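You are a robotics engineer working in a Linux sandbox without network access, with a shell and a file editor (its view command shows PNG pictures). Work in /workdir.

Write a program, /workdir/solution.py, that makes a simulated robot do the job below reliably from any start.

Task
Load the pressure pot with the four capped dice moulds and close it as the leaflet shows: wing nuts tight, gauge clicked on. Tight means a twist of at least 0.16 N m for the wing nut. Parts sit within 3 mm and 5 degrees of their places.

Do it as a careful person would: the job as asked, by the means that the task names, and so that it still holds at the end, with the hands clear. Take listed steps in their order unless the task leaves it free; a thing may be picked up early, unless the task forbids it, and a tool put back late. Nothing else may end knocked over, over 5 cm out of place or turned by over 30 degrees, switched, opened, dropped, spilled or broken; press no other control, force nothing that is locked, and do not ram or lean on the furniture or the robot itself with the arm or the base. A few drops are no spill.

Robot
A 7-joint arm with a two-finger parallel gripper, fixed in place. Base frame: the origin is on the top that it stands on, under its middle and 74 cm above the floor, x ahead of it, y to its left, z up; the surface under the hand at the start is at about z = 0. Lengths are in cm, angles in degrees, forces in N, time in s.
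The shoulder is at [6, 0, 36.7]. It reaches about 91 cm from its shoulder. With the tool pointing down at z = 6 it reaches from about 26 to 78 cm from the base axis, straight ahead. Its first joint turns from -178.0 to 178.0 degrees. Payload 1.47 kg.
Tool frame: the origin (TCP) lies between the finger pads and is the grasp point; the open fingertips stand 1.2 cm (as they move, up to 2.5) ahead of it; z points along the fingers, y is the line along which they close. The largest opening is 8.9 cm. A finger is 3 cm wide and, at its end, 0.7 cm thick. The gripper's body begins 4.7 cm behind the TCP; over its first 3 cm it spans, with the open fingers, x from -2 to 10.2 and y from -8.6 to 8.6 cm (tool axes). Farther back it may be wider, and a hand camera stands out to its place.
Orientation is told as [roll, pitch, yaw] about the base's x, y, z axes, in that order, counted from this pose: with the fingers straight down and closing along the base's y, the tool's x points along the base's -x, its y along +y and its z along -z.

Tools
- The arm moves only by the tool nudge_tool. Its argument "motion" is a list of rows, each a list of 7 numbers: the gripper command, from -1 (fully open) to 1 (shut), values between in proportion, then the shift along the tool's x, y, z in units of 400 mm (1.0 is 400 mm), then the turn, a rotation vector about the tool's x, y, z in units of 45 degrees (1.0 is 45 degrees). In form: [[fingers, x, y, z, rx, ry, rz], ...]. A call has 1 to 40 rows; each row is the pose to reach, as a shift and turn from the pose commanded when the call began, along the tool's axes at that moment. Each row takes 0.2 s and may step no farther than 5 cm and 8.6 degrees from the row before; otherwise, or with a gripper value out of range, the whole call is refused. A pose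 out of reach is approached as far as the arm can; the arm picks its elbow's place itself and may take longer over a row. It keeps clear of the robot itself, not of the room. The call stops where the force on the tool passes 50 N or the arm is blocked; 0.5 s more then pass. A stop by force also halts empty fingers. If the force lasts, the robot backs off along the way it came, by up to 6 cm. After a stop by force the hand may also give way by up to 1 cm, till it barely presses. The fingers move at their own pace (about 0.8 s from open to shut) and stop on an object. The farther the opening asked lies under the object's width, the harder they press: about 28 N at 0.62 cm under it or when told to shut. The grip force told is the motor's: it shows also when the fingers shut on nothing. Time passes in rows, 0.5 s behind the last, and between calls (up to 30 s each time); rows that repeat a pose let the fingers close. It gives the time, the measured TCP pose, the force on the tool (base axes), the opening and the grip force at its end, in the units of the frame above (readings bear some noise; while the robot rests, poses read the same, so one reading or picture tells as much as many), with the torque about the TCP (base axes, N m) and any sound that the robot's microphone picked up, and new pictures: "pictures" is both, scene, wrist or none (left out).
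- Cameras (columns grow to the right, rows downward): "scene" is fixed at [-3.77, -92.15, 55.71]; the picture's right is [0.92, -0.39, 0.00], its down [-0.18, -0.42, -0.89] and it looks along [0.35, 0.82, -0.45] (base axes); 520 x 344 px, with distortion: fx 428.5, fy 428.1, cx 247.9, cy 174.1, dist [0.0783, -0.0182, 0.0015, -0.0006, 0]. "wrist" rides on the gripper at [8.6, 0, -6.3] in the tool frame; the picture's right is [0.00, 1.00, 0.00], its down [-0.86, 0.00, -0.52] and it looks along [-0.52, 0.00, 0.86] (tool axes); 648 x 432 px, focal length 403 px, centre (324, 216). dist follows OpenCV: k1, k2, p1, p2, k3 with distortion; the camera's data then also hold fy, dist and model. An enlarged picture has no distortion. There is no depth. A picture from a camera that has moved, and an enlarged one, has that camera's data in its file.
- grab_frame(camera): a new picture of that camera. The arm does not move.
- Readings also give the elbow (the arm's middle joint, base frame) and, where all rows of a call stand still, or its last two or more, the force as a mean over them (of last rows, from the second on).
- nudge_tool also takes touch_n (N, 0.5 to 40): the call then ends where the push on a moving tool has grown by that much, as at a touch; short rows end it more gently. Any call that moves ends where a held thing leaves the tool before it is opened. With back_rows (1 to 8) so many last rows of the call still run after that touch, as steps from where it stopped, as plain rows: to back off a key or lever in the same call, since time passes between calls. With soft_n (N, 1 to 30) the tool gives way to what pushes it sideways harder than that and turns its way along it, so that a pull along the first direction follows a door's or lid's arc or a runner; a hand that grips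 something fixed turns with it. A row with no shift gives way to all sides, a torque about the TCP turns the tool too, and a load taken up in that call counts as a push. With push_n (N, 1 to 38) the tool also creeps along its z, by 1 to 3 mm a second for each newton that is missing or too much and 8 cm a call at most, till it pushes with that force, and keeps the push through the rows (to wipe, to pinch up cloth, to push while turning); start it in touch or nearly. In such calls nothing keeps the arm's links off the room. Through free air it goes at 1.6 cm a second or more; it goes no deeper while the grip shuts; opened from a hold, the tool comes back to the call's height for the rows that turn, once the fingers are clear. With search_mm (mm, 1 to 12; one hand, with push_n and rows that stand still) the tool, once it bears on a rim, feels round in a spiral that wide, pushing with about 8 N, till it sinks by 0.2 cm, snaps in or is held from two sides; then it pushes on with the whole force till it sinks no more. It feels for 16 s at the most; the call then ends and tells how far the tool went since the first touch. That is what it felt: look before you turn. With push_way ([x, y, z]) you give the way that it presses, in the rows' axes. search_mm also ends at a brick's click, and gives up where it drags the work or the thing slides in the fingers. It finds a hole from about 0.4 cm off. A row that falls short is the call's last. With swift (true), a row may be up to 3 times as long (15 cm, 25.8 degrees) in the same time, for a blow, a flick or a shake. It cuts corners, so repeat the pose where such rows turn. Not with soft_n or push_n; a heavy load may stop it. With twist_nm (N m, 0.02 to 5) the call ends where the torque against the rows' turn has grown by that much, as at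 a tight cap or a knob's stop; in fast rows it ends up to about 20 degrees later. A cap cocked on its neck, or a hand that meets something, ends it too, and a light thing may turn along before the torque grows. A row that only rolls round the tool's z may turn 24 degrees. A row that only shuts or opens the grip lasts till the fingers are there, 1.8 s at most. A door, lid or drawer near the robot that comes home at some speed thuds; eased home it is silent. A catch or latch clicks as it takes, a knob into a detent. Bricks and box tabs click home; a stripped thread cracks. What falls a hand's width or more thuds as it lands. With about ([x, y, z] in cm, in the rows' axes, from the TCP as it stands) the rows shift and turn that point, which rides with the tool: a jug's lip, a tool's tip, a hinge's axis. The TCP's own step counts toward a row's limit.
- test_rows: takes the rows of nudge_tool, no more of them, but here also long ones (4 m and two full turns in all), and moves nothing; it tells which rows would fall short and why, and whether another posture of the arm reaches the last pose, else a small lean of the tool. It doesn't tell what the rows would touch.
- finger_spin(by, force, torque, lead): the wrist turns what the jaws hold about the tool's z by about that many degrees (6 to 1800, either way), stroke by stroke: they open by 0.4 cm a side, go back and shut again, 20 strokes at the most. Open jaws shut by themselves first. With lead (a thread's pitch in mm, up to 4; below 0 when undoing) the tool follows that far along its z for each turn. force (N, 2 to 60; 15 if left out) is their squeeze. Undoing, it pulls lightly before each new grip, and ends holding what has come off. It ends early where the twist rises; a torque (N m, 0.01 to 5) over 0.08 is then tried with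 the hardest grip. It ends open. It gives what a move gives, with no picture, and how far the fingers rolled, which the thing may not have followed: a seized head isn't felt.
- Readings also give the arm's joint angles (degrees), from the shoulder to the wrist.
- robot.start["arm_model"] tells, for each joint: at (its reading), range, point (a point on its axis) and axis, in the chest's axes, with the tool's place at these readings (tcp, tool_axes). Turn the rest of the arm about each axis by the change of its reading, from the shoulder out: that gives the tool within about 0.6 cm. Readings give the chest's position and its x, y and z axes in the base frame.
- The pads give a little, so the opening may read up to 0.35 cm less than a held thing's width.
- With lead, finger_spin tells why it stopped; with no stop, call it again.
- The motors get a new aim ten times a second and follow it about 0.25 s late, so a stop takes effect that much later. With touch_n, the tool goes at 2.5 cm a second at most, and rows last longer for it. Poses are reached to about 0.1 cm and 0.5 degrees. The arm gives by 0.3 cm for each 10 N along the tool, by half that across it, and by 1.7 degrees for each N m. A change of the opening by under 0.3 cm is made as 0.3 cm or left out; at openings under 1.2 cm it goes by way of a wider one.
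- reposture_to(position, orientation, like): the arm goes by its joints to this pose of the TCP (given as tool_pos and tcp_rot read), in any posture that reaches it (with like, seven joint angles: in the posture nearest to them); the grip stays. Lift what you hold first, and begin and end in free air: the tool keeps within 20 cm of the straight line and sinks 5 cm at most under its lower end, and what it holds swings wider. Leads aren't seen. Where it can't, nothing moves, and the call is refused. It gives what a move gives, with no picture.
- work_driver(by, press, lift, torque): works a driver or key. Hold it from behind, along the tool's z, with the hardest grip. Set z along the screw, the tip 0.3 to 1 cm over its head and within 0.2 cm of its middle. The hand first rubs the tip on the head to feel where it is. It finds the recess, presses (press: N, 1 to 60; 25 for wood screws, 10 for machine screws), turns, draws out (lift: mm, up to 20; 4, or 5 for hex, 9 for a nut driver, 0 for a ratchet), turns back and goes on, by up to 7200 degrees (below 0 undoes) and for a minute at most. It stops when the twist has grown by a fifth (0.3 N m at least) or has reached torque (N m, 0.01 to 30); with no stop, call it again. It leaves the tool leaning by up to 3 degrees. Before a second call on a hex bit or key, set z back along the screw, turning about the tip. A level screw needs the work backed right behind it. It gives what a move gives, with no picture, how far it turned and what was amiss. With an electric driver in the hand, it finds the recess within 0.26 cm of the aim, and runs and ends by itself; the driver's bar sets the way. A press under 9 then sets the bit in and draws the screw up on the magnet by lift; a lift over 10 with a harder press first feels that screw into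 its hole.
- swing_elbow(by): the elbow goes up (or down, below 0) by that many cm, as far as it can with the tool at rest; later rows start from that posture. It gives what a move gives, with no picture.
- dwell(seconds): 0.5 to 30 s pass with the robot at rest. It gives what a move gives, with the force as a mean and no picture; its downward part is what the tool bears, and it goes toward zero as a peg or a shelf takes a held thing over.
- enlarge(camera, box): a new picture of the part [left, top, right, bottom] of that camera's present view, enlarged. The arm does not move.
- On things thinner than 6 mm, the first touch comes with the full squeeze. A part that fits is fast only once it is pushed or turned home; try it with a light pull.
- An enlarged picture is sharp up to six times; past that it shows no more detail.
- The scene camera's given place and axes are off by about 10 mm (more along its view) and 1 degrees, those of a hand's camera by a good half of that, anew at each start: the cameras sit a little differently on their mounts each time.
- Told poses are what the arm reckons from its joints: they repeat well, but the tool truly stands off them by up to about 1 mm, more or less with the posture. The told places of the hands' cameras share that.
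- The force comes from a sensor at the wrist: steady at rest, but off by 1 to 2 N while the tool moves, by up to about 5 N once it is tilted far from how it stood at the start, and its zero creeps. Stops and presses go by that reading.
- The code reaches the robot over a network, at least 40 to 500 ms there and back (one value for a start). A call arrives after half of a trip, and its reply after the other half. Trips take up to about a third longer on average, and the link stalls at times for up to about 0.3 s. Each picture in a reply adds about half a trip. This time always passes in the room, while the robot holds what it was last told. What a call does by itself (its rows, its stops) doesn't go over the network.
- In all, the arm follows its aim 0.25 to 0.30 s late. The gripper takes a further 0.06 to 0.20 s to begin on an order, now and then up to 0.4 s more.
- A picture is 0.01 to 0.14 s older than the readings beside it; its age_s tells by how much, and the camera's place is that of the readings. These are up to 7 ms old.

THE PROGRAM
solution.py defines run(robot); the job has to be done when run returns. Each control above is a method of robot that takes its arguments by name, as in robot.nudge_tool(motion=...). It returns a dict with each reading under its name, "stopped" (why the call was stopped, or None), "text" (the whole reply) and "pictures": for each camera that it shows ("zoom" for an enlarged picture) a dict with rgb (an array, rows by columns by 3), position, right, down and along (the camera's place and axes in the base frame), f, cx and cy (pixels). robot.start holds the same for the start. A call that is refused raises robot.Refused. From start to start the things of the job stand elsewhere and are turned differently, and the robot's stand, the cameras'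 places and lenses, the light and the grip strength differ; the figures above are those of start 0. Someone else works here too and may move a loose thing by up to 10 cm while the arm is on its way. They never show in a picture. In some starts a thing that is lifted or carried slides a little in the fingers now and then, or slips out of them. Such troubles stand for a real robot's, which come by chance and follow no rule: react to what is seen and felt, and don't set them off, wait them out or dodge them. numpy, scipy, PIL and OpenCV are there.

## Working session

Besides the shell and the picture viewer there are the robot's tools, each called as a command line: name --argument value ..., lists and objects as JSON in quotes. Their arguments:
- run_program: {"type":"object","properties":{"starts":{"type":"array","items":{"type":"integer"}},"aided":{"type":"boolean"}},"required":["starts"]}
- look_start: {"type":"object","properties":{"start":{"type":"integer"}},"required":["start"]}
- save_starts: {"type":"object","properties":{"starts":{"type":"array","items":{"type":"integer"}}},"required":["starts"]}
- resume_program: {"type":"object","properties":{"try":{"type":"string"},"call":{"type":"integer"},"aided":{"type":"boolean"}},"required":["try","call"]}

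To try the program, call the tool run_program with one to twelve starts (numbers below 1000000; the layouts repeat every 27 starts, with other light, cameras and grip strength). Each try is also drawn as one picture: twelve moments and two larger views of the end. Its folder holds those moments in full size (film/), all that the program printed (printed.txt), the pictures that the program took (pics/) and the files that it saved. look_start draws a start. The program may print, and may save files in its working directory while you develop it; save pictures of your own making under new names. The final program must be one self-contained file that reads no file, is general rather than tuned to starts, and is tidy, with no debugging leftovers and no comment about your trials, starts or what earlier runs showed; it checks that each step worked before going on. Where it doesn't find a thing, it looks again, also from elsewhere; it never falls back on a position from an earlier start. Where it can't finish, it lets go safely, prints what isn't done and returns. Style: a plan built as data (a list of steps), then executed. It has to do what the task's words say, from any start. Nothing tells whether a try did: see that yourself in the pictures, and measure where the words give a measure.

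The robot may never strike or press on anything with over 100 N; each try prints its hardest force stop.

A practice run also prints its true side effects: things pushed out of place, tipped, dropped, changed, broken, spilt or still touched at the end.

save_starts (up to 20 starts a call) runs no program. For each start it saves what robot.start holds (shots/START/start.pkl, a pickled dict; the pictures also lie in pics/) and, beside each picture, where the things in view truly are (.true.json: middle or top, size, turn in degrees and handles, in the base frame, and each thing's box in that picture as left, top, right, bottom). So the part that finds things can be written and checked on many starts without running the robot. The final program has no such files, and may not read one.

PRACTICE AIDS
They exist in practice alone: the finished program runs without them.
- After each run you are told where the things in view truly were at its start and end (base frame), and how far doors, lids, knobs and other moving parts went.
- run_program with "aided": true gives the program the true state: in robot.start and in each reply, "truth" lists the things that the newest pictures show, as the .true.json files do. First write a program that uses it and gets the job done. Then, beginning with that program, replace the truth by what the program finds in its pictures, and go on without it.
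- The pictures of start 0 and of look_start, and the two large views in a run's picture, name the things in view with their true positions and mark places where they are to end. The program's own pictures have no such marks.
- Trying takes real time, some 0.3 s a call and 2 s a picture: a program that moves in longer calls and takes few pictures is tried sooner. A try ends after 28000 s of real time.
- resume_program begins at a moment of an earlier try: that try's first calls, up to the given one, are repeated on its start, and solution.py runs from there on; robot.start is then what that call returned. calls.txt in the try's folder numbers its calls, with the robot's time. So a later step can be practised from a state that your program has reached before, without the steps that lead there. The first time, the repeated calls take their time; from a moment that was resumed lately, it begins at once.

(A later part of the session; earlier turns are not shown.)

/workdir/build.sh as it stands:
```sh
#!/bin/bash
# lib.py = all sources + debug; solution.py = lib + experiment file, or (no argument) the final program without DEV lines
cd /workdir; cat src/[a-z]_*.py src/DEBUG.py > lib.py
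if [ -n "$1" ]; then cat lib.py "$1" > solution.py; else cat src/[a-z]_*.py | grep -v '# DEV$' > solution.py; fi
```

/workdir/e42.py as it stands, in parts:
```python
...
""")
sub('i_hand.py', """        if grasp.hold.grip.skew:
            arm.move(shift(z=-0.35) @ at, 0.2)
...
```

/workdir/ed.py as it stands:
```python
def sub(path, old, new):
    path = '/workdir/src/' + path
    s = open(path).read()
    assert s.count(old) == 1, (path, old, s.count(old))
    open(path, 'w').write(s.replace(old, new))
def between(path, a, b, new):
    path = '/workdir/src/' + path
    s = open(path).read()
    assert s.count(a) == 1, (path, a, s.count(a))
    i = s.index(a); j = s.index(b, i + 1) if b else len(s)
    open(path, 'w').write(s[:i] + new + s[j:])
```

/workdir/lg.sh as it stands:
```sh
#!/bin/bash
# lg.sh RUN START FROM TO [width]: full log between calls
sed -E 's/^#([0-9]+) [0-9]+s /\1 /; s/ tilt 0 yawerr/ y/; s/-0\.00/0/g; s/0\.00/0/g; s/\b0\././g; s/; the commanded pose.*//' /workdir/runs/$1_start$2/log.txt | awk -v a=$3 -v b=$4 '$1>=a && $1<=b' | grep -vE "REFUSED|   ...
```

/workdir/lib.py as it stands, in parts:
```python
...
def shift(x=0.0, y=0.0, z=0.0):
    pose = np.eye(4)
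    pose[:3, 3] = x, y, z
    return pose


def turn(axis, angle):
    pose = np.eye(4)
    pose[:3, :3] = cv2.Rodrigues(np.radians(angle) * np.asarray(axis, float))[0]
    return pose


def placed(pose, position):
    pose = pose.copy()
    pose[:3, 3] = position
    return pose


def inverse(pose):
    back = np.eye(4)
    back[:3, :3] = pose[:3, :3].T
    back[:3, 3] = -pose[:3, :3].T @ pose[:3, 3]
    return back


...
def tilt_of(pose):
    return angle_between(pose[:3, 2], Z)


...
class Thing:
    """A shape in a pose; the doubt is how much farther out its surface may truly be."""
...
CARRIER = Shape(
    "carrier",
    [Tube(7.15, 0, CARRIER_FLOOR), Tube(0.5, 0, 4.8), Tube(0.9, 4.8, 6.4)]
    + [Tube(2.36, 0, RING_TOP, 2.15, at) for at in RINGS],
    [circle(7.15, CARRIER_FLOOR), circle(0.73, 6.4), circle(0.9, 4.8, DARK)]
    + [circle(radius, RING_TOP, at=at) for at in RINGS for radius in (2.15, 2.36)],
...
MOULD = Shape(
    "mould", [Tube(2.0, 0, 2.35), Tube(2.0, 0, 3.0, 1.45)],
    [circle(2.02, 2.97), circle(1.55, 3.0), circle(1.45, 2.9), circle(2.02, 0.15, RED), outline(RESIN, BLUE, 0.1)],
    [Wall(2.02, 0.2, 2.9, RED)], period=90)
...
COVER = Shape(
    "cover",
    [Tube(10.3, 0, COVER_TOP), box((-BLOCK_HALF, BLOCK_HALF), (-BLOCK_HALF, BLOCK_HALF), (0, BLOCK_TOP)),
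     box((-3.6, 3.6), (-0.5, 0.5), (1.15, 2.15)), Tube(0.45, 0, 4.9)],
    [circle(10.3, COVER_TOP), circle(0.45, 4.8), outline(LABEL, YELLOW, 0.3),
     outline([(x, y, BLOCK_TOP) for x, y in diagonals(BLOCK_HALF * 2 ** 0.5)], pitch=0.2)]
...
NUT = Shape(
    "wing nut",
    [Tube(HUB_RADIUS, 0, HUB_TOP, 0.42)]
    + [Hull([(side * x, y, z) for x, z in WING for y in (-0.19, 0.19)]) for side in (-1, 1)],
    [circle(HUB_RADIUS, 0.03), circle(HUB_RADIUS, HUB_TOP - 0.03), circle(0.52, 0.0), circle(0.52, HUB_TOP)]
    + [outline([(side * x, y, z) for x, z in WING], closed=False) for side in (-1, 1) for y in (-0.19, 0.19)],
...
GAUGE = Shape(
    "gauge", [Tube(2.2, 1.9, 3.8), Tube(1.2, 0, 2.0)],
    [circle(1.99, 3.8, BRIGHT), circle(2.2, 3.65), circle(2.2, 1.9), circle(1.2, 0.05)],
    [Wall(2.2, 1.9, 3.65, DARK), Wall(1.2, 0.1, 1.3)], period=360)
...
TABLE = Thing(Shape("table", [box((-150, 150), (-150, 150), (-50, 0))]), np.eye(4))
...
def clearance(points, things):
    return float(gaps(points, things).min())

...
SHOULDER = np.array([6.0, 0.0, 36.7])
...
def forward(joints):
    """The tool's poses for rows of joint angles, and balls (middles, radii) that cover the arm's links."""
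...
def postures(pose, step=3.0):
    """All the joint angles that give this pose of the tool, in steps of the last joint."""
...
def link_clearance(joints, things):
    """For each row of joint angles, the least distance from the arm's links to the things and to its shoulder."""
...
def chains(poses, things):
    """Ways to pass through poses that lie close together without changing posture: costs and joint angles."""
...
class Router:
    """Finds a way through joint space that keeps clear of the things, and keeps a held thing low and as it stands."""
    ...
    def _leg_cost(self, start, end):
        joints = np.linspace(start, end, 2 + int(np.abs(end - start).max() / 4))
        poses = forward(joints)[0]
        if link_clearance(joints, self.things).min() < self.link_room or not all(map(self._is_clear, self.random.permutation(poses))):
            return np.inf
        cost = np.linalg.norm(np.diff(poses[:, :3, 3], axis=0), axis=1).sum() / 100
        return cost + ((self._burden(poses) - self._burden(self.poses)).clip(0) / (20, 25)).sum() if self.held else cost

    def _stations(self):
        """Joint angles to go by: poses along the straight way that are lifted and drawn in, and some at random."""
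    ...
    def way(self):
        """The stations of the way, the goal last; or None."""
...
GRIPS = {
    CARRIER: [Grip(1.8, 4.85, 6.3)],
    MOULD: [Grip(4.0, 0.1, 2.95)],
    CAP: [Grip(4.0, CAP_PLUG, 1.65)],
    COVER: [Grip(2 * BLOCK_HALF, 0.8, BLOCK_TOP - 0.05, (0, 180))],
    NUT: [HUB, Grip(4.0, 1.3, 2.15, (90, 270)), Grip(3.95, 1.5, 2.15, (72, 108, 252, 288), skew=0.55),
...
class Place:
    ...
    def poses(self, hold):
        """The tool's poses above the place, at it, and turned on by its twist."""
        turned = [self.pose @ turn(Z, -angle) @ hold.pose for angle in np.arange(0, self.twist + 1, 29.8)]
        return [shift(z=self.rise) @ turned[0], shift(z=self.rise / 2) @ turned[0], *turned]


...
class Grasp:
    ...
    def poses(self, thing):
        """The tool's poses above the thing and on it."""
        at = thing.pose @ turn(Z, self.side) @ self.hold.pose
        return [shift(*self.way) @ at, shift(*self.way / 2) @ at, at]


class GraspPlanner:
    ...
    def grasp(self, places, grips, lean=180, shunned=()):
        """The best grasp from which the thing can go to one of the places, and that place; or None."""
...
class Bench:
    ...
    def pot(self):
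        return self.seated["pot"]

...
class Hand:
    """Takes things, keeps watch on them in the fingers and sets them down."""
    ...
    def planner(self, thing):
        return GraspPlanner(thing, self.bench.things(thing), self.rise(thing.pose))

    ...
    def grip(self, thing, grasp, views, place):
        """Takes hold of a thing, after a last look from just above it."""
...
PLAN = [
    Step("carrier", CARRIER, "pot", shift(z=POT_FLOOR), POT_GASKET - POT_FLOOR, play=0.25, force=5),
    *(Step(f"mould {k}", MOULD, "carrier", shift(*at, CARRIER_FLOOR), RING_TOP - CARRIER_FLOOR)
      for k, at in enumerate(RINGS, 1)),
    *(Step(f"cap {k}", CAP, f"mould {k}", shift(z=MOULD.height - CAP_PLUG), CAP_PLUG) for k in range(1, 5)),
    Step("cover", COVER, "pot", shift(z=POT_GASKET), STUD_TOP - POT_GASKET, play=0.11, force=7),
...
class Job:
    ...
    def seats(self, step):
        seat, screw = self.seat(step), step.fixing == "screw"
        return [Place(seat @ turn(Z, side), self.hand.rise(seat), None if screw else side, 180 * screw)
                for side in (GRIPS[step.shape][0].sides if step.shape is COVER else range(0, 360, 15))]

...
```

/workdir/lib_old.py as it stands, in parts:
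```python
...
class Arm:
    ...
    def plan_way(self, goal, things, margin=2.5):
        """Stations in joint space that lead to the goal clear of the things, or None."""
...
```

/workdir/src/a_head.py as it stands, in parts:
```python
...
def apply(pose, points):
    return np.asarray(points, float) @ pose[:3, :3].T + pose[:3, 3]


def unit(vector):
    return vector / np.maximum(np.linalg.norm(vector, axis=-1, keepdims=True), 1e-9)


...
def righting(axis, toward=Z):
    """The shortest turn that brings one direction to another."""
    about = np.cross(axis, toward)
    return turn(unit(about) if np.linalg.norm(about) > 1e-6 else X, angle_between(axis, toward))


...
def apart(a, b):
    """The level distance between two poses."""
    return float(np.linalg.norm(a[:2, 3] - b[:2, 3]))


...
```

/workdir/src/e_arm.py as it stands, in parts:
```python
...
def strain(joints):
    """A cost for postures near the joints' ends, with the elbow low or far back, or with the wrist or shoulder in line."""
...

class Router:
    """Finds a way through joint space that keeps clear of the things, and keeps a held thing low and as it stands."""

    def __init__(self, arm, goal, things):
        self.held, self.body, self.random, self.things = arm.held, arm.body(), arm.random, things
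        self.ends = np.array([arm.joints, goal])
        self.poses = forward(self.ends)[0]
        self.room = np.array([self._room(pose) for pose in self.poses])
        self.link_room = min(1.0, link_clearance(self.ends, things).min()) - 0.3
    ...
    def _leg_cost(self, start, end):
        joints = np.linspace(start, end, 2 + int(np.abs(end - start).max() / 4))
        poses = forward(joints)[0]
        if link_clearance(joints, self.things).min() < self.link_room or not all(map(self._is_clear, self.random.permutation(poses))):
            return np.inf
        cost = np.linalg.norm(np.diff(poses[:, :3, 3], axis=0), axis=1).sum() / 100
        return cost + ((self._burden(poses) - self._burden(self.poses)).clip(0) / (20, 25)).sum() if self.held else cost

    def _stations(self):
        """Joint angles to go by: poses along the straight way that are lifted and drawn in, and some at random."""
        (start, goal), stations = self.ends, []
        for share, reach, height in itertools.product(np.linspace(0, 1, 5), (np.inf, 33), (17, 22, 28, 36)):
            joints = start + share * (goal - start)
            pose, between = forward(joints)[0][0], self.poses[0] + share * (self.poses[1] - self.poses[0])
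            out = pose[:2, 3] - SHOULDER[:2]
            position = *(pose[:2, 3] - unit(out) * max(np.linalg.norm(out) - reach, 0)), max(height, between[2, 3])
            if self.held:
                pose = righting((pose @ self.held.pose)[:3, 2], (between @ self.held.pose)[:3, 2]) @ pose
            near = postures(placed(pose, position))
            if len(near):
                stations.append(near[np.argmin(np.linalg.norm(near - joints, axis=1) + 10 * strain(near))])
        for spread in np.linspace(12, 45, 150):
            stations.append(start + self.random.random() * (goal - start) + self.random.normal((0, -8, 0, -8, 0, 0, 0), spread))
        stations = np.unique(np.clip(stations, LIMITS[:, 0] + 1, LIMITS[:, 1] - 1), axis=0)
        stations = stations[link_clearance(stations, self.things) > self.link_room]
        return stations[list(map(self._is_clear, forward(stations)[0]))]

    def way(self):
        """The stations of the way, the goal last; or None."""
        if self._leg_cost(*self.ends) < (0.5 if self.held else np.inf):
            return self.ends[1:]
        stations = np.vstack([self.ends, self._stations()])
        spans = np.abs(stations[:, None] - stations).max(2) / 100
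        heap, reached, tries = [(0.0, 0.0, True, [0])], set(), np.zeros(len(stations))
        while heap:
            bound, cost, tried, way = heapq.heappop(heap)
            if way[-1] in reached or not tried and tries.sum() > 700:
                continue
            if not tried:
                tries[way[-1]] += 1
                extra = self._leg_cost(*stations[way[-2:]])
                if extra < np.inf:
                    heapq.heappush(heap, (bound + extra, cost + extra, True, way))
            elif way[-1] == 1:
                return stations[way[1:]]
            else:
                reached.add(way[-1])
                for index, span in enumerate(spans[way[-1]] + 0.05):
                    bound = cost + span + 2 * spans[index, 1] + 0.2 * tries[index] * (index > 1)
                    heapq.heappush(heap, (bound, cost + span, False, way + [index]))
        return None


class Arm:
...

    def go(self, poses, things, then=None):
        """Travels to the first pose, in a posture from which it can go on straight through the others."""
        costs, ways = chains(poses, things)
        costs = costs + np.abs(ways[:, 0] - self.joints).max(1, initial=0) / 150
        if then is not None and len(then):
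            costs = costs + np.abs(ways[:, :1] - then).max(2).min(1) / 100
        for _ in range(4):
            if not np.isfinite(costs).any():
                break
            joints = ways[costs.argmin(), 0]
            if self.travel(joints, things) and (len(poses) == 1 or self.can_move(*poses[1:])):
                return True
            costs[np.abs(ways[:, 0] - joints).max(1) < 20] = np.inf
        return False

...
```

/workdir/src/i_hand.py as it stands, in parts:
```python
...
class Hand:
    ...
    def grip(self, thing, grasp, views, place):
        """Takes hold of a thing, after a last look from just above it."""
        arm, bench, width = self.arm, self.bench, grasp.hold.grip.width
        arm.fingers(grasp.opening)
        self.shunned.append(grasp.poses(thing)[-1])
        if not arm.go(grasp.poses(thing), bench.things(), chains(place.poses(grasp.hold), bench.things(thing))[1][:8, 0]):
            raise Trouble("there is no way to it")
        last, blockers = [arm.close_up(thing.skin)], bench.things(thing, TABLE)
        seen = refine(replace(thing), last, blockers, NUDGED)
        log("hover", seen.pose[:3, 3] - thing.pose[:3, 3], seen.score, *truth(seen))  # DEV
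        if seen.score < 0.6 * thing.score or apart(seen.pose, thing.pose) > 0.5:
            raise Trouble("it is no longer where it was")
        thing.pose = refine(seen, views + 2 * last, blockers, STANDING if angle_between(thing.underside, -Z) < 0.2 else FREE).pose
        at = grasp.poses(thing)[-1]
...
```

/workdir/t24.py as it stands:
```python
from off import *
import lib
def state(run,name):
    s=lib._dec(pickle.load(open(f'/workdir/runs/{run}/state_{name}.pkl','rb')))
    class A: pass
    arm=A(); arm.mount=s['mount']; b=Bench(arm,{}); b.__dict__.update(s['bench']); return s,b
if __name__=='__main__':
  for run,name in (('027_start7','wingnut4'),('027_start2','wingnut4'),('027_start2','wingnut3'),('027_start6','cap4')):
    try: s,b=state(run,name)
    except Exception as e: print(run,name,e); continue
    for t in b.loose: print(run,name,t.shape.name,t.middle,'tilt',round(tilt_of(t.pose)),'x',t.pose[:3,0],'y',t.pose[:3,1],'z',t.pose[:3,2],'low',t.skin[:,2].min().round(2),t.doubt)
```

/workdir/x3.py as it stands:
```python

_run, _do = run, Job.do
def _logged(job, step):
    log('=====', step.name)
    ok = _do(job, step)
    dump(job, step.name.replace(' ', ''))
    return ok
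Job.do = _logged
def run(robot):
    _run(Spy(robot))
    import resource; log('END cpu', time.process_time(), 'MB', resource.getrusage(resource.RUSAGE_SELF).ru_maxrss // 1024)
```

```bash
cd /workdir && ./lg.sh 031 16 1579 1800 170; echo; ./lg.sh 031 17 1500 1700 170; for s in 9 10 13 14 15 18 19 20 25; do grep -h "click\|press" runs/031_start$s/log.txt | cut -c1-150; done
```

```text
1579 check wing nut 4 [.08 .05 -.08] [-.32 -.24 -46.71] .78 | err [0 .01 -.07] y -.79
1579 ===== gauge
1587   fits [(.74, .74, 0), (.94, .74, 0)]
1587 inspect gauge 2 [29.29 -25.95 2.90] tilt 0 score .74 | err [-.01 -.05 0] y -145.00
1593 hover [0 .02 0] .74 | err [-.01 -.03 0] y 0
1596 grip 4.39 22.10 [-3.69 .14 -2.14] [-.02 -.01 -.03]
1597 gripped [-.04 -.04 .03] [-.06 .55 0] .63 | err [-.02 -.04 0] y -.20
1604   travel True 2 [64, 39, -112, 150, -136, -56, 8] [26, -10, 22]
1607 in hand [-.02 .03 .08] [-.03 -.26 0] .74 | err [-.03 -.01 .01] y 6.20
1608 base [-.07 .03 0] .60 | err [.02 .07 -.04] y .23
1613 down [0 0] [.02 -.05 .08] [-.49 .43 3.77]
1614 click [-7.10 0 10.80] [.01 -.04 -.82] None None
1616 yaw after click 0 | err [.04 -.02 -.73] y 10.70
1618 pull False [-.02 .06 .55] [-3.60 .50 -2.80]
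1622 yaw before press 0 | err [.04 0 -.09] y 10.70
1625 SOUND heard: snap
1626 TROUBLE gauge it has not snapped in
1633 pot [26.50 -9.98 8.80] -89.81 .73 moved [.01 -.02] -.04 mount [-.34 .37 -1.03] [-.34 -.16 .22] | err [.10 .02 -.05] y .19
1641 check gauge [-.02 -.04 -.01] [1.39 .31 .47] .72 | err [.02 .03 0] y 10.66
1650 hover [-.08 -.04 0] .79 | err [-.02 0 0] y 10.66
1655 grip 4.32 16.20 [-3.29 .32 -1.71] [0 -.02 .01]
1656 gripped [-.07 -.03 .04] [-.08 .57 0] .67 | err [0 0 0] y 10.50
1657 click [-7.10 -.40 11.20] [0 -.04 -.62] None None
1659 yaw after click 0 | err [0 -.04 -.63] y 10.50
1661 pull True [0 .01 0] [-3.50 0 -1.80]
1671 check gauge [.07 -.09 -.01] [-.22 -1.06 .32] .77 | err [.01 -.02 -.01] y 10.51
1671 END cpu 410.01 MB 270

1502 pot [26.66 -9.90 8.80] -90.18 .71 moved [-.03 -.05] -.20 mount [-.42 .48 .51] [-.06 .05 .10] | err [.06 0 -.05] y -.18
1509 check wing nut 4 [-.06 -.07 -.05] [.59 1.22 -52.30] .80 | err [.03 -.03 -.06] y -.21
1509 ===== gauge
1517   fits [(.81, .81, 1), (1.0, .8, 0)]
1517 inspect gauge 2 [33.92 -24.09 2.90] tilt 0 score .80 | err [.02 .01 0] y -4.00
1524 hover [.01 .01 0] .65 | err [.03 .02 0] y 0
1530 grip 4.35 19.90 [-1.57 .63 .33] [-.02 .09 -.05]
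1531 gripped [-.06 .01 0] [-.08 .32 0] .73 | err [0 0 0] tilt 1 yawerr 0
1541   travel True 1 [55, -25, -65, 147, 149, -49, 29] [27, -10, 22]
1544 in hand [.02 -.01 -.01] [-.07 -.05 0] .75 | err [.06 -.01 -.03] tilt 1 yawerr .70
1545 base [-.07 .04 0] .79 | err [-.01 .03 -.05] y -.18
1551 down [0 0] [-.01 -.02 .04] [-.71 .18 4.10]
1552 click [-2.30 .90 13.70] [.19 -.04 -.84] None None
1554 yaw after click 0 | err [.09 0 -.79] y 3.40
1556 pull False [-.01 .01 .62] [1.50 -.30 -1.50]
1560 yaw before press 0 | err [.07 .04 -.10] y 2.40
1563 SOUND heard: snap
1564 TROUBLE gauge it has not snapped in
1573 pot [26.66 -9.95 8.80] -90.61 .70 moved [0 -.05] -.43 mount [-.42 .48 .51] [-.06 .05 .10] | err [.06 -.05 -.05] y -.61
1599 check gauge [-.02 -.04 -.01] [.07 -.65 -.40] .81 | err [.01 0 -.01] y 1.99
1607 hover [.02 .03 0] .84 | err [.04 .01 -.01] y 1.99
1610 grip 4.40 21.60 [-1.84 1.01 .72] [0 .03 .05]
1611 gripped [-.02 .01 -.01] [-.04 .90 0] .67 | err [0 0 -.01] y 2.00
1612 click [-5.40 1.30 18.10] [.02 -.06 -.57] None None
1614 yaw after click 0 | err [.01 -.07 -.59] y 2.00
1616 pull True [0 .01 0] [-1.10 .90 .70]
1626 check gauge [-.04 -.05 -.06] [-.18 -.49 -.40] .81 | err [.02 .01 -.06] y 1.99
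1626 END cpu 315.13 MB 269
#1028 2581s click [-4.20 0.00 21.20] [0.01 -0.02 -0.72] snap None
#1030 2584s yaw after click 0 | err [-0.01 -0.02 -0.62] tilt 0 yawerr -1.40
#1183 2990s click [-3.00 -4.00 20.90] [0.04 -0.03 -0.51] snap None
#1185 2995s yaw after click 0 | err [0.03 0.08 -0.25] tilt 0 yawerr -0.61
#1046 2621s click [-5.40 1.30 22.60] [-0.01 -0.06 -0.53] snap None
#1048 2624s yaw after click 0 | err [-0.00 -0.06 -0.37] tilt 0 yawerr -1.20
#1281 3013s click [-5.10 0.10 20.50] [-0.02 -0.08 -0.60] snap None
#1283 3016s yaw after click 0 | err [-0.04 0.00 -0.49] tilt 0 yawerr 0.30
#1109 3100s click [-5.20 0.20 20.10] [-0.03 -0.05 -0.80] snap None
#1111 3104s yaw after click 0 | err [0.00 -0.06 -0.72] tilt 0 yawerr 0.60
#1503 3560s click [-6.60 -0.10 18.30] [-0.01 -0.02 -0.66] snap None
#1505 3564s yaw after click 0 | err [0.05 -0.05 -0.54] tilt 0 yawerr 0.10
#1187 2922s click [-4.80 0.60 19.30] [-0.03 -0.02 -0.58] snap None
#1189 2925s yaw after click 0 | err [0.02 -0.05 -0.51] tilt 0 yawerr -0.10
#1138 2858s click [-5.80 0.80 20.70] [-0.02 0.00 -0.67] snap None
#1140 2862s yaw after click 0 | err [-0.05 -0.09 -0.61] tilt 0 yawerr 0.10
#1015 2524s click [-1.60 6.00 20.20] [0.06 0.01 -0.57] snap None
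#1017 2528s yaw after click 0 | err [0.04 -0.04 -0.44] tilt 0 yawerr 0.00
```

```bash
cd /workdir && cat t28.py | head -30; cat > t40.py <<'E'
from t28 import *
import lib, lib_old
lib.log=lambda *a: None
def mkarm(L,joints,held,op):
    arm=object.__new__(L.Arm); arm.random=np.random.default_rng(0); arm.joints=joints; arm.pose=forward(joints)[0][0]; arm.opening=op; arm.asked=op; arm.held=held; return arm
def stats(j0,w,held):
    if w is None: return None
    J=np.vstack([np.linspace(a,b,15) for a,b in zip([j0,*w],w)]); P=forward(J)[0]
    return len(w),round(P[:,2,3].max()),round(max(tilt_of(p@held.pose) for p in P)) if held else 0,round(sum(np.abs(b-a).max() for a,b in zip([j0,*w],w)))
def case(run,name,j0,shape,zbottom,drop=None):
    s,b=state(run,name)
    if drop: del b.seated[drop]
    j0=np.array(j0,float); pose=forward(j0)[0][0]
    held=Thing(shape,inverse(pose)@shift(*pose[:2,3],zbottom))
    return b,j0,held
if __name__=='__main__':
    b,j0,held=case('031_start16','carrier',[-40,9,-26,145,8,28,29],CARRIER,6.0,'carrier')
    things=b.things()
    for goal in ([59,45,-108,152,-128,-58,0],):
        goal=np.array(goal,float)
        r=Router(mkarm(lib,j0,held,1.8),goal,things)
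        print(r.room,r.link_room,link_clearance(r.ends,things))
        st=r._stations(); print(len(st))
        print('from start',sum(r._leg_cost(j0,s)<np.inf for s in st),'to goal',sum(r._leg_cost(s,goal)<np.inf for s in st))
        t0=time.time(); print(stats(j0,r.way(),held),time.time()-t0)
        t0=time.time(); print(stats(j0,mkarm(lib_old,j0,held,1.8).plan_way(goal,things),held),time.time()-t0)
    pose=forward(goal)[0][0]
    for spin in range(0,360,45):
        p=placed(turn(Z,spin)@pose,pose[:3,3])
        c,w=chains([p,shift(z=-5)@p,shift(z=-11)@p],things)
        print(spin,len(c),c[:1].round(2),w[:1,0].round())
E
python t40.py
```

```text
from t26 import *
def show(h,pl,r,t0):
    if not r: print('NONE',round(time.time()-t0,1)); return
    g,p=r; ho=g.hold; at=g.poses(pl.thing)[-1]; put=p.pose@ho.pose
    sg=lambda T: round(angle_between(-T[:3,2],Z)*np.sign(T[2,0]))
    print('w',ho.grip.width,'lean',round(90-bearing(-ho.pose[[0,2],2])),'tip',apply(ho.pose,(0,0,tip_reach(ho.grip.width))),'side',g.side,'open',g.opening,'pick',sg(at),'put',sg(put),'res',round(tilt_of(p.pose)),np.array(list(pl._costs(ho,g.side,p))).round(1),round(time.time()-t0,1))
if __name__=='__main__':
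  for run,name in (('027_start7','wingnut4'),('027_start2','wingnut4')):
    s,b=state(run,name); nut=[t for t in b.loose if t.shape is NUT][0]; h=Hand(None,b)
    for tilt in (90,121):
      for yaw in (0,):
        if tilt==90: nut.pose=rested(Thing(NUT,placed(turn(Z,90)@nut.pose,nut.pose[:3,3])),1).pose
        else: nut.pose=rested(Thing(NUT,shift(*nut.pose[:3,3])@turn(Z,yaw+10)@turn(X,121)),1).pose
        t0=time.time(); pl=h.planner(nut); print(run,tilt,nut.middle,end=' '); show(h,pl,pl.grasp(h.spots(nut),GRIPS[NUT]),t0)
[[2.2  0.5 ]
 [2.33 7.29]] 0.7 [15.82 12.94]
108
from start 59 to goal 29
None 10.139426469802856
(4, 28, 42, 246) 1.0242805480957031
0 155 [1.28] [[  62.   39. -108.  151. -133.  -53.    6.]]
45 121 [1.31] [[  61.   41. -109.  152. -131.  -55.  -42.]]
90 140 [1.38] [[-112.   43.  108.  152.  129.  -57.   36.]]
135 159 [1.34] [[-113.   41.  108.  151.  131.  -55.  -12.]]
180 153 [1.37] [[-111.   44.  107.  151.  129.  -58.  -54.]]
225 154 [1.43] [[-110.   44.  107.  151.  129.  -58.  -99.]]
270 150 [1.35] [[  59.   42. -107.  151. -131.  -56.   93.]]
315 150 [1.29] [[  61.   39. -108.  151. -133.  -54.   51.]]
```

```bash
cd /workdir && python - <<'E'
from ed import *
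between('e_arm.py','''        stations = np.vstack([self.ends, self._stations()])''','''class Arm:''','''        stations = np.vstack([self.ends, self._stations()])
        spans = np.abs(stations[:, None] - stations).max(2) / 100 + 0.05
        home = spans[1] + [self._leg_cost(station, self.ends[1]) for station in stations]
        hope = (1.5 * spans + home)[:, 2:].min(1, initial=np.inf)
        heap, reached, tries = [(0.0, 0.0, True, [0])], set(), 0
        while heap:
            bound, cost, tried, way = heapq.heappop(heap)
            if way[-1] in reached or bound == np.inf or not tried and tries > 400 and len(way) > 2:
                continue
            if not tried:
                extra, tries = self._leg_cost(*stations[way[-2:]]), tries + 1
                heapq.heappush(heap, (bound + extra, cost + extra, True, way))
            elif way[-1] == 1:
                return stations[way[1:]]
            else:
                reached.add(way[-1])
                heapq.heappush(heap, (cost + home[way[-1]], 0.0, True, way + [1]))
                for index, span in enumerate(spans[way[-1], 2:], 2):
                    heapq.heappush(heap, (cost + span + hope[index], cost + span, False, way + [index]))
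        return None


''')
E
./build.sh x3.py; python t40.py | head -5
cat > t41.py <<'E'
from t40 import *
import sys
from multiprocessing import Pool
def one(seed):
    rng=np.random.default_rng(seed)
    run=['031_start16','031_start14','031_start9','031_start10','031_start13','031_start18','031_start19','031_start20','031_start25','031_start15'][seed%10]
    shape,name=[(CARRIER,'carrier'),(MOULD,'mould2'),(COVER,'cover'),(NUT,'wingnut2'),(GAUGE,'gauge')][seed//10%5]
    s,b=state(run,name); step=[p for p in PLAN if p.name.replace(' ','')==name][0]; del b.seated[step.name]
    job=object.__new__(Job); job.bench=b; job.hand=Hand(None,b)
    for _ in range(50):
        pos=apply(b.board.pose,(rng.uniform(-15,15),rng.uniform(-42,42),1)); th=Thing(shape,shift(*pos)@turn(Z,rng.uniform(0,360)))
        if clearance(th.skin+.2*Z,b.things(TABLE,b.board))<1.5 or apart(th.pose,b.pot.pose)<12+shape.radius: continue
        ch=job.hand.planner(th).grasp(job.seats(step),GRIPS[shape][:1],21 if shape is MOULD else 1)
        if ch: break
    else: return None
    g,p=ch; things=b.things()
    c,w=chains(g.poses(th),things); c2,w2=chains(p.poses(g.hold),things)
    cur=np.array([0,10,0,130,0,50,0])+rng.normal(0,30,7)
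    c=c+np.abs(w[:,0]-cur).max(1)/150+np.abs(w[:,:1]-w2[:8,0]).max(2).min(1)/100
    j0=w[c.argmin(),0]; goal=w2[(c2+np.abs(w2[:,0]-j0).max(1)/150).argmin(),0]
    held=Thing(shape,inverse(g.poses(th)[-1])@th.pose)
    t0=time.process_time(); a=stats(j0,Router(mkarm(lib,j0,held,g.hold.grip.width-.1),goal,things).way(),held); t1=time.process_time()
    return seed,run[4:],name,a,round(t1-t0,1),j0.round().astype(int).tolist(),goal.round().astype(int).tolist()
if __name__=='__main__':
    with Pool(4) as P: R=[r for r in P.map(one,range(100)) if r]
    for r in R:
        if r[3] is None or r[3][2]>25 or r[3][1]>40: print(r)
    ok=np.array([r[3] for r in R if r[3]]); print(len(R),len(ok),ok.mean(0),ok.max(0),np.mean([r[4] for r in R]))
E
nproc; time python t41.py
```

```text
[[2.2  0.5 ]
 [2.33 7.29]] 0.7 [15.82 12.94]
108
from start 59 to goal 29
(3, 22, 37, 171) 4.354659557342529
2/workdir/t41.py:28: RuntimeWarning: Mean of empty slice.
  ok=np.array([r[3] for r in R if r[3]]); print(len(R),len(ok),ok.mean(0),ok.max(0),np.mean([r[4] for r in R]))
numpy/_core/_methods.py:144: RuntimeWarning: invalid value encountered in scalar divide
  ret = ret.dtype.type(ret / rcount)
Traceback (most recent call last):
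  File "/workdir/t41.py", line 28, in <module>
    ok=np.array([r[3] for r in R if r[3]]); print(len(R),len(ok),ok.mean(0),ok.max(0),np.mean([r[4] for r in R]))
                                                                            ~~~~~~^^^
ValueError: zero-size array to reduction operation maximum which has no identity

real	0m3.695s
user	0m6.735s
sys	0m0.125s
```

```bash
cd /workdir && sed -i 's/b.__dict__.update(s\[.bench.\]); return s,b/b.__dict__.update(s["bench"]); b.board=b.room[2]; return s,b/' t24.py && sed -i 's/job.bench.__dict__.update(s\[.bench.\])$/job.bench.__dict__.update(s["bench"]); job.bench.board = job.bench.room[2]/' src/DEBUG.py && tail -1 src/DEBUG.py && sed -i 's/Pool(4)/Pool(2)/' t41.py && time python t41.py
```

```text
    s = _dec(pickle.load(open(path, 'rb'))); job.arm.mount[:] = s['mount']; job.arm.asked = s['asked']; job.arm.held = s['held']; job.bench.__dict__.update(s["bench"]); job.bench.board = job.bench.room[2]
(4, 'start13', 'carrier', (3, 28, 34, 148), 3.1, [56, -28, -39, 177, -36, 30, 18], [59, 45, -108, 152, -128, -58, 0])
(5, 'start18', 'carrier', (3, 29, 40, 164), 3.9, [-41, 11, 3, 140, -1, 29, 90], [59, 45, -108, 152, -128, -58, 0])
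(8, 'start25', 'carrier', (3, 28, 37, 187), 4.1, [-37, 8, -16, 145, 5, 27, 30], [59, 45, -108, 152, -128, -58, 0])
(17, 'start20', 'mould2', (2, 22, 26, 151), 4.7, [-59, 6, 12, 155, -20, 27, -33], [-29, -6, 21, 154, -158, -27, -72])
(20, 'start16', 'cover', (3, 40, 62, 202), 3.1, [54, 6, 14, 158, -5, 17, 3], [58, 38, -103, 153, -129, -50, 3])
(21, 'start14', 'cover', (3, 28, 37, 173), 7.0, [-58, 25, -5, 127, 4, 28, 129], [58, 38, -103, 153, -129, -50, 3])
(22, 'start9', 'cover', (3, 20, 29, 229), 5.3, [42, 4, 9, 160, -2, 16, 93], [57, 40, -103, 153, -127, -52, 0])
(24, 'start13', 'cover', (3, 27, 42, 173), 3.6, [-70, 40, 20, 104, -20, 40, -126], [57, 38, -103, 153, -129, -50, 3])
(25, 'start18', 'cover', (3, 22, 43, 234), 4.0, [-61, 42, 4, 96, -4, 42, 90], [58, 38, -103, 153, -129, -50, 3])
(26, 'start19', 'cover', (3, 40, 63, 194), 2.5, [15, 8, 12, 155, -6, 18, 15], [57, 38, -103, 153, -129, -50, 3])
(27, 'start20', 'cover', (3, 37, 57, 175), 3.2, [52, 16, 10, 142, -7, 22, -36], [87, 42, -109, 158, -127, -52, 24])
(28, 'start25', 'cover', (3, 21, 36, 219), 2.8, [27, 21, 10, 133, -9, 26, 33], [58, 37, -103, 153, -129, -50, 3])
(29, 'start15', 'cover', (3, 21, 36, 221), 3.4, [28, 20, 14, 136, -11, 25, 12], [58, 38, -103, 153, -129, -50, 3])
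(31, 'start14', 'wingnut2', (3, 32, 49, 211), 6.9, [-49, 42, -4, 100, 4, 39, -117], [64, -40, -54, 169, 135, -47, -159])
(32, 'start9', 'wingnut2', (1, 24, 29, 100), 5.8, [10, 39, 45, 122, 134, -38, -60], [64, -40, -55, 169, 134, -48, -159])
(36, 'start19', 'wingnut2', (1, 23, 28, 159), 6.9, [6, 34, 47, 130, 133, -34, 0], [64, -40, -55, 168, 135, -47, -159])
(38, 'start25', 'wingnut2', (2, 33, 50, 162), 7.7, [-65, 16, 10, 146, -9, 19, -126], [64, -40, -55, 169, 134, -47, -159])
(39, 'start15', 'wingnut2', (1, 24, 29, 165), 6.6, [-102, 38, 46, 125, 133, -37, 0], [64, -40, -55, 169, 135, -47, -159])
(42, 'start9', 'gauge', (2, 22, 39, 148), 7.0, [-50, 32, -6, 114, 5, 35, 129], [62, 41, -112, 150, -134, -58, 6])
(43, 'start10', 'gauge', (2, 22, 26, 151), 4.4, [-26, 15, -17, 143, 11, 23, 120], [113, 45, -111, 151, -131, -61, 54])
(46, 'start19', 'gauge', (3, 22, 38, 183), 5.2, [-59, 39, 9, 101, -9, 41, 36], [62, 41, -111, 150, -134, -58, 6])
(47, 'start20', 'gauge', (1, 22, 31, 99), 4.2, [-34, 28, 62, 144, -51, 33, 84], [-71, -26, 55, 151, -151, -48, 51])
(53, 'start10', 'carrier', (3, 28, 36, 216), 4.2, [56, -7, 17, 164, 5, 24, 129], [111, 42, -108, 152, -130, -56, 54])
(58, 'start25', 'carrier', (3, 28, 35, 183), 4.3, [-68, 15, 2, 135, -1, 31, -75], [59, 45, -108, 152, -128, -58, 0])
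(59, 'start15', 'carrier', (3, 28, 37, 210), 4.1, [-66, 11, 5, 140, -2, 29, 63], [59, 45, -108, 152, -128, -58, 0])
(60, 'start16', 'mould2', (3, 45, 56, 212), 3.7, [20, 24, 10, 127, -15, 39, -21], [-107, 51, 103, 155, 119, -50, 0])
(64, 'start13', 'mould2', (3, 38, 57, 217), 3.4, [0, 13, -8, 145, -19, 25, -60], [-107, 51, 103, 155, 119, -50, 0])
(65, 'start18', 'mould2', (3, 22, 29, 183), 4.3, [-59, 36, -14, 106, 13, 49, 3], [-108, 44, 103, 154, 125, -45, -6])
(68, 'start25', 'mould2', (3, 28, 34, 183), 5.0, [27, 4, 15, 158, -25, 25, -42], [-108, 47, 103, 155, 122, -47, -3])
(69, 'start15', 'mould2', (3, 39, 54, 171), 6.1, [31, 5, -3, 157, -30, 20, -63], [-108, 47, 103, 155, 122, -47, -3])
(71, 'start14', 'cover', (3, 21, 35, 222), 4.3, [24, 19, 16, 138, -12, 24, 48], [58, 35, -103, 152, -132, -48, 6])
(72, 'start9', 'cover', (3, 22, 45, 226), 4.5, [-63, 45, 8, 90, -8, 45, 45], [57, 37, -103, 153, -130, -50, 3])
(73, 'start10', 'cover', (3, 43, 50, 230), 3.4, [-24, 15, -14, 144, 10, 22, 96], [107, 46, -103, 154, -123, -56, 48])
(74, 'start13', 'cover', (3, 21, 33, 222), 3.3, [31, 17, 16, 142, -11, 23, -48], [57, 38, -103, 153, -129, -50, 3])
(75, 'start18', 'cover', (3, 21, 33, 224), 3.2, [28, 15, 13, 144, -9, 22, -42], [58, 38, -103, 153, -129, -50, 3])
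(76, 'start19', 'cover', (3, 21, 36, 217), 3.0, [29, 22, 13, 132, -11, 27, -15], [57, 38, -103, 153, -129, -50, 3])
(77, 'start20', 'cover', (3, 27, 32, 164), 3.7, [-42, 25, -4, 127, 3, 28, -3], [87, 42, -109, 158, -127, -52, 24])
(78, 'start25', 'cover', (3, 20, 30, 230), 3.3, [40, 6, 9, 158, -3, 16, 45], [58, 37, -103, 153, -129, -50, 3])
(79, 'start15', 'cover', (3, 24, 48, 199), 4.7, [-31, 43, -24, 99, 24, 43, 141], [58, 38, -103, 153, -129, -50, 3])
(80, 'start16', 'wingnut2', (4, 22, 31, 285), 6.2, [-46, 44, -14, 97, 15, 41, 99], [63, -40, -54, 169, 135, -47, -159])
(81, 'start14', 'wingnut2', (1, 25, 29, 171), 6.7, [-85, 43, 40, 111, 138, -42, 12], [64, -40, -54, 169, 135, -47, -159])
(84, 'start13', 'wingnut2', (1, 26, 40, 137), 5.1, [35, 16, 2, 145, -2, 19, -51], [63, -40, -54, 169, 135, -47, -159])
(85, 'start18', 'wingnut2', (1, 23, 36, 129), 5.3, [54, 8, -9, 159, 5, 13, -66], [64, -40, -55, 169, 134, -47, -159])
(86, 'start19', 'wingnut2', (2, 20, 31, 112), 4.1, [-12, 32, -39, 128, 39, 32, -123], [64, -40, -55, 168, 135, -47, -159])
(92, 'start9', 'gauge', (3, 23, 36, 164), 5.5, [-64, 31, 4, 115, -4, 34, -3], [62, 41, -112, 150, -134, -58, 6])
(93, 'start10', 'gauge', (3, 22, 30, 147), 3.6, [-45, 33, 60, 138, -53, 37, -3], [-59, -31, 67, 148, -143, -52, -6])
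(96, 'start19', 'gauge', (3, 22, 26, 162), 4.0, [1, 4, 16, 159, -4, 17, 3], [62, 41, -111, 150, -134, -58, 6])
(97, 'start20', 'gauge', (3, 22, 27, 174), 4.5, [-84, 35, 48, 126, -44, 37, -93], [-71, -26, 55, 151, -151, -48, 51])
(99, 'start15', 'gauge', (2, 22, 26, 165), 3.9, [-18, 12, 16, 147, -9, 21, -48], [64, 38, -112, 149, -136, -56, -21])
91 91 [  2.62  23.68  24.76 153.26] [  4  45  63 321] 3.9186813186813185
real	4m20.077s
user	8m3.481s
sys	0m0.329s
```

```bash
cd /workdir && python - <<'E'
from ed import *
sub('e_arm.py','''class Router:''','''def passage(starts, ends):
    """Costs for going straight from some joint angles to others with a load: the joints' travel and the tool's swing."""
    joints = np.linspace(starts[:, None], ends[None], 5)
    leans = np.degrees(np.arccos(-forward(joints.reshape(-1, 7))[0][:, 2, 2].clip(-1, 1))).reshape(joints.shape[:3])
    return np.abs(starts[:, None] - ends).max(2) / 150 + (leans.max(0) - leans[[0, -1]].max(0)) / 20


class Router:''')
between('e_arm.py','''    def go(self, poses, things, then=None):''','''        for _ in range(4):
            if not np.isfinite''','''    def go(self, poses, things, then=None):
        """Travels to the first pose, in a posture from which it can go on straight through the others.

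        Where the chains of a later way with a load are given, the posture is to suit one of them too.
        """
        costs, ways = chains(poses, things)
        if not len(ways):
            return False
        costs += passage(self.joints[None], ways[:, 0])[0] if self.held else np.abs(ways[:, 0] - self.joints).max(1) / 150
        if then and len(then[0]):
            costs += (passage(ways[:, 0], then[1][:60:3, 0]) + then[0][:60:3]).min(1)
''')
sub('i_hand.py','bench.things(thing))[1][:8, 0]):','bench.things(thing))):')
E
./build.sh x3.py
python - <<'E'
s=open('/workdir/t41.py').read()
s=s.replace("c=c+np.abs(w[:,0]-cur).max(1)/150+np.abs(w[:,:1]-w2[:8,0]).max(2).min(1)/100","c=c+np.abs(w[:,0]-cur).max(1)/150+(passage(w[:,0],w2[:60:3,0])+c2[:60:3]).min(1)")
s=s.replace("(c2+np.abs(w2[:,0]-j0).max(1)/150).argmin()","(c2+passage(j0[None],w2[:,0])[0]).argmin()")
open('/workdir/t41.py','w').write(s)
E
time python t41.py
```

```text
(12, 'start9', 'mould2', (3, 28, 26, 206), 3.8, [-22, 13, -44, 148, 20, 34, -9], [-109, 45, 103, 154, 125, -45, -6])
(20, 'start16', 'cover', (3, 55, 75, 250), 2.7, [-11, 25, 70, 153, -55, 29, 39], [58, 35, -103, 152, -132, -48, 6])
(21, 'start14', 'cover', (3, 22, 38, 249), 3.4, [-21, 33, -41, 125, 38, 35, 105], [-110, 35, 103, 152, 131, -49, 123])
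(22, 'start9', 'cover', (3, 19, 27, 230), 2.9, [27, 5, 23, 160, -7, 16, 96], [56, 44, -103, 154, -124, -55, -3])
(27, 'start20', 'cover', (3, 37, 51, 208), 2.9, [19, 22, 40, 140, -32, 26, -18], [85, 49, -108, 159, -122, -58, 18])
(28, 'start25', 'cover', None, 2.7, [-2, 27, 38, 132, -34, 31, 51], [56, 44, -103, 154, -124, -55, -3])
(29, 'start15', 'cover', (3, 48, 67, 192), 2.5, [-1, 27, 41, 134, -36, 30, 30], [56, 44, -103, 154, -124, -55, -3])
(31, 'start14', 'wingnut2', (3, 32, 49, 211), 4.3, [-53, 41, 1, 100, -1, 39, -114], [64, -40, -54, 169, 135, -47, -159])
(34, 'start13', 'wingnut2', (2, 18, 30, 171), 4.6, [96, 40, -58, 133, 59, 40, -15], [63, -40, -54, 169, 135, -47, -159])
(39, 'start15', 'wingnut2', (3, 22, 27, 258), 6.3, [13, 44, -71, 146, 72, 44, 84], [64, -40, -55, 169, 135, -47, -159])
(42, 'start9', 'gauge', (3, 22, 30, 172), 3.7, [-20, 40, -39, 112, 37, 41, 108], [-116, 39, 112, 150, 136, -57, 120])
(46, 'start19', 'gauge', (3, 22, 34, 183), 4.0, [-72, 42, 23, 100, -23, 43, 45], [59, 48, -111, 151, -129, -63, 0])
(47, 'start20', 'gauge', (3, 22, 27, 163), 3.0, [2, 13, 29, 148, -18, 22, 60], [82, 65, -115, 158, -122, -75, 12])
(61, 'start14', 'mould2', (3, 28, 31, 221), 3.3, [49, -6, -15, 171, -31, 22, -42], [-108, 47, 103, 155, 123, -47, -3])
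(62, 'start9', 'mould2', (3, 37, 53, 241), 3.7, [82, -1, -63, 166, -48, 12, -81], [-109, 45, 103, 154, 125, -45, -6])
(63, 'start10', 'mould2', (3, 40, 78, 192), 3.7, [-14, 3, -21, 159, 16, 27, 24], [-53, 57, 103, 158, 104, -59, 63])
(64, 'start13', 'mould2', (4, 20, 45, 200), 3.0, [27, 16, -33, 145, -2, 24, -72], [-107, 51, 103, 155, 119, -50, 0])
(68, 'start25', 'mould2', (3, 39, 51, 180), 4.6, [55, 4, -12, 158, -21, 24, -45], [-108, 47, 103, 155, 122, -47, -3])
(69, 'start15', 'mould2', (2, 34, 56, 217), 3.6, [63, 6, -33, 158, -21, 18, -69], [-108, 47, 103, 155, 122, -47, -3])
(71, 'start14', 'cover', (3, 47, 66, 203), 2.8, [-10, 28, 48, 136, -42, 31, 69], [56, 44, -103, 154, -124, -55, -3])
(74, 'start13', 'cover', (3, 47, 66, 222), 2.7, [-5, 25, 48, 139, -41, 29, -27], [56, 44, -103, 154, -124, -55, -3])
(75, 'start18', 'cover', None, 2.7, [-22, 30, 58, 140, -51, 33, -12], [58, 38, -103, 153, -129, -50, 3])
(77, 'start20', 'cover', (3, 27, 41, 216), 3.0, [-81, 30, 33, 126, -30, 32, 21], [85, 49, -108, 159, -122, -58, 18])
(78, 'start25', 'cover', (4, 49, 66, 274), 2.6, [-33, 27, 71, 153, -58, 30, 84], [58, 35, -103, 152, -132, -48, 6])
(80, 'start16', 'wingnut2', (2, 36, 51, 273), 6.4, [-42, 44, -19, 97, 20, 42, 96], [63, -40, -54, 169, 135, -47, -159])
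(83, 'start10', 'wingnut2', (3, 20, 29, 182), 3.5, [-39, 10, -16, 156, 11, 15, -111], [-32, 52, 104, 158, 119, -60, -117])
(84, 'start13', 'wingnut2', (1, 17, 26, 85), 3.5, [106, 38, -62, 140, 62, 38, -96], [63, -40, -54, 169, 135, -47, -159])
(86, 'start19', 'wingnut2', (2, 18, 29, 103), 3.9, [-4, 37, -48, 127, 48, 37, -129], [64, -40, -55, 168, 135, -47, -159])
(92, 'start9', 'gauge', (3, 22, 33, 177), 4.5, [-91, 37, 32, 113, -31, 39, 15], [59, 47, -111, 151, -129, -63, 0])
(93, 'start10', 'gauge', (4, 35, 53, 242), 2.9, [-41, 30, 57, 138, -48, 34, -6], [113, 45, -111, 151, -131, -61, -21])
(99, 'start15', 'gauge', None, 2.9, [-65, 26, 59, 144, -47, 30, -21], [61, 44, -112, 151, -132, -60, -27])
91 88 [  2.64  24.12  19.16 147.91] [  4  55  78 318] 2.837362637362637
real	3m14.770s
user	6m9.783s
sys	0m0.555s
```

```bash
cd /workdir && python - <<'E'
from ed import *
between('e_arm.py','''    def _stations(self):''','''    def way(self):''','''    def _station(self, share, height, reach=np.inf, spread=0.0):
        """Joint angles so far along the straight way, or near it, but lifted, drawn in and with a held thing righted."""
        joints = self.ends[0] + share * (self.ends[1] - self.ends[0]) + self.random.normal(0, spread, 7)
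        pose, between = forward(joints)[0][0], self.poses[0] + share * (self.poses[1] - self.poses[0])
        out = pose[:2, 3] - SHOULDER[:2]
        pose[:2, 3] -= unit(out) * max(np.linalg.norm(out) - reach, 0)
        pose[2, 3] = max(height, (between if self.held or not spread else pose)[2, 3])
        if self.held:
            pose = placed(righting((pose @ self.held.pose)[:3, 2], (between @ self.held.pose)[:3, 2]) @ pose, pose[:3, 3])
        near = postures(pose)
        return near[np.argsort(np.linalg.norm(near - joints, axis=1) + 10 * strain(near))[:1]] if len(near) else near

    def _stations(self):
        stations = [self._station(*spot) for spot in itertools.product(np.linspace(0, 1, 5), (17, 22, 28, 36), (np.inf, 33))]
        stations += [self._station(*self.random.uniform((0, 17, 25), (1, 36, 60)), spread) for spread in np.linspace(12, 45, 200)]
        stations = np.unique(np.vstack([*stations, self.ends]), axis=0)
        stations = stations[link_clearance(stations, self.things) > self.link_room]
        return stations[list(map(self._is_clear, forward(stations)[0]))]

''')
sub('e_arm.py','.clip(0) / (20, 25)).sum()','.clip(0) / (20, 15)).sum()')
sub('e_arm.py','np.linspace(starts[:, None], ends[None], 5)','np.linspace(starts[:, None], ends[None], 7)')
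E
./build.sh x3.py; time python t41.py
```

```text
(12, 'start9', 'mould2', (3, 28, 26, 206), 6.5, [-22, 13, -44, 148, 20, 34, -9], [-109, 45, 103, 154, 125, -45, -6])
(17, 'start20', 'mould2', (3, 19, 32, 218), 5.5, [-22, 6, -24, 155, -12, 26, -39], [-85, 50, 109, 161, 115, -49, 33])
(20, 'start16', 'cover', None, 4.4, [-11, 25, 70, 153, -55, 29, 39], [58, 35, -103, 152, -132, -48, 6])
(21, 'start14', 'cover', (3, 25, 35, 189), 5.1, [-21, 33, -41, 125, 38, 35, 105], [-110, 35, 103, 152, 131, -49, 123])
(22, 'start9', 'cover', None, 6.0, [27, 5, 23, 160, -7, 16, 96], [56, 44, -103, 154, -124, -55, -3])
(27, 'start20', 'cover', (4, 29, 35, 231), 5.0, [15, 23, 44, 140, -36, 28, -15], [85, 49, -108, 159, -122, -58, 18])
(28, 'start25', 'cover', (3, 24, 34, 217), 4.6, [-2, 27, 38, 132, -34, 31, 51], [56, 44, -103, 154, -124, -55, -3])
(29, 'start15', 'cover', (3, 24, 33, 216), 4.9, [-5, 29, 45, 134, -40, 32, 33], [56, 44, -103, 154, -124, -55, -3])
(31, 'start14', 'wingnut2', (3, 31, 46, 184), 8.7, [-53, 41, 1, 100, -1, 39, -114], [64, -40, -54, 169, 135, -47, -159])
(32, 'start9', 'wingnut2', (2, 19, 27, 189), 8.5, [120, 43, -69, 144, 70, 43, 27], [64, -40, -55, 169, 134, -48, -159])
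(34, 'start13', 'wingnut2', (2, 18, 30, 171), 6.6, [96, 40, -58, 133, 59, 40, -15], [63, -40, -54, 169, 135, -47, -159])
(35, 'start18', 'wingnut2', (3, 25, 38, 277), 11.7, [-24, 45, -29, 101, 30, 42, 111], [64, -40, -55, 169, 134, -47, -159])
(42, 'start9', 'gauge', (3, 25, 36, 172), 6.0, [-20, 40, -39, 112, 37, 41, 108], [-116, 39, 112, 150, 136, -57, 120])
(46, 'start19', 'gauge', (3, 22, 35, 165), 6.5, [-72, 42, 23, 100, -23, 43, 45], [59, 48, -111, 151, -129, -63, 0])
(47, 'start20', 'gauge', (3, 25, 26, 201), 6.7, [-4, 14, 35, 147, -22, 22, 63], [82, 65, -115, 158, -122, -75, 12])
(61, 'start14', 'mould2', (3, 22, 34, 211), 5.2, [49, -6, -15, 171, -31, 22, -42], [-108, 47, 103, 155, 123, -47, -3])
(62, 'start9', 'mould2', (3, 22, 28, 228), 5.5, [82, -1, -63, 166, -48, 12, -81], [-109, 45, 103, 154, 125, -45, -6])
(64, 'start13', 'mould2', None, 5.2, [27, 16, -33, 145, -2, 24, -72], [-107, 51, 103, 155, 119, -50, 0])
(68, 'start25', 'mould2', (3, 26, 39, 219), 6.0, [55, 4, -12, 158, -21, 24, -45], [-108, 47, 103, 155, 122, -47, -3])
(69, 'start15', 'mould2', None, 6.4, [49, 5, -20, 157, -26, 19, -66], [-108, 47, 103, 155, 122, -47, -3])
(71, 'start14', 'cover', None, 5.2, [-10, 28, 48, 136, -42, 31, 69], [56, 44, -103, 154, -124, -55, -3])
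(74, 'start13', 'cover', (3, 32, 47, 225), 4.3, [-5, 25, 48, 139, -41, 29, -27], [56, 44, -103, 154, -124, -55, -3])
(75, 'start18', 'cover', (3, 21, 34, 222), 4.3, [-22, 30, 58, 140, -51, 33, -12], [58, 38, -103, 153, -129, -50, 3])
(77, 'start20', 'cover', (3, 24, 33, 222), 5.5, [-81, 30, 33, 126, -30, 32, 21], [85, 49, -108, 159, -122, -58, 18])
(78, 'start25', 'cover', None, 4.8, [-33, 27, 71, 153, -58, 30, 84], [58, 35, -103, 152, -132, -48, 6])
(80, 'start16', 'wingnut2', (3, 23, 37, 255), 9.4, [-42, 44, -19, 97, 20, 42, 96], [63, -40, -54, 169, 135, -47, -159])
(84, 'start13', 'wingnut2', (1, 17, 26, 85), 6.8, [106, 38, -62, 140, 62, 38, -96], [63, -40, -54, 169, 135, -47, -159])
(86, 'start19', 'wingnut2', (2, 25, 37, 113), 8.4, [-4, 37, -48, 127, 48, 37, -129], [64, -40, -55, 168, 135, -47, -159])
(92, 'start9', 'gauge', (3, 22, 31, 187), 5.8, [-91, 37, 32, 113, -31, 39, 15], [59, 47, -111, 151, -129, -63, 0])
(93, 'start10', 'gauge', None, 4.6, [-41, 30, 57, 138, -48, 34, -6], [113, 45, -111, 151, -131, -61, -21])
(97, 'start20', 'gauge', (3, 24, 27, 208), 5.5, [-76, 30, 39, 127, -35, 34, -99], [82, 65, -115, 158, -122, -75, 12])
(99, 'start15', 'gauge', (3, 23, 31, 240), 4.6, [-65, 26, 59, 144, -47, 30, -21], [61, 44, -112, 151, -132, -60, -27])
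91 84 [  2.64  21.42  13.54 140.51] [  4  32  47 280] 5.158241758241758
real	5m14.507s
user	10m5.130s
sys	0m1.187s
```

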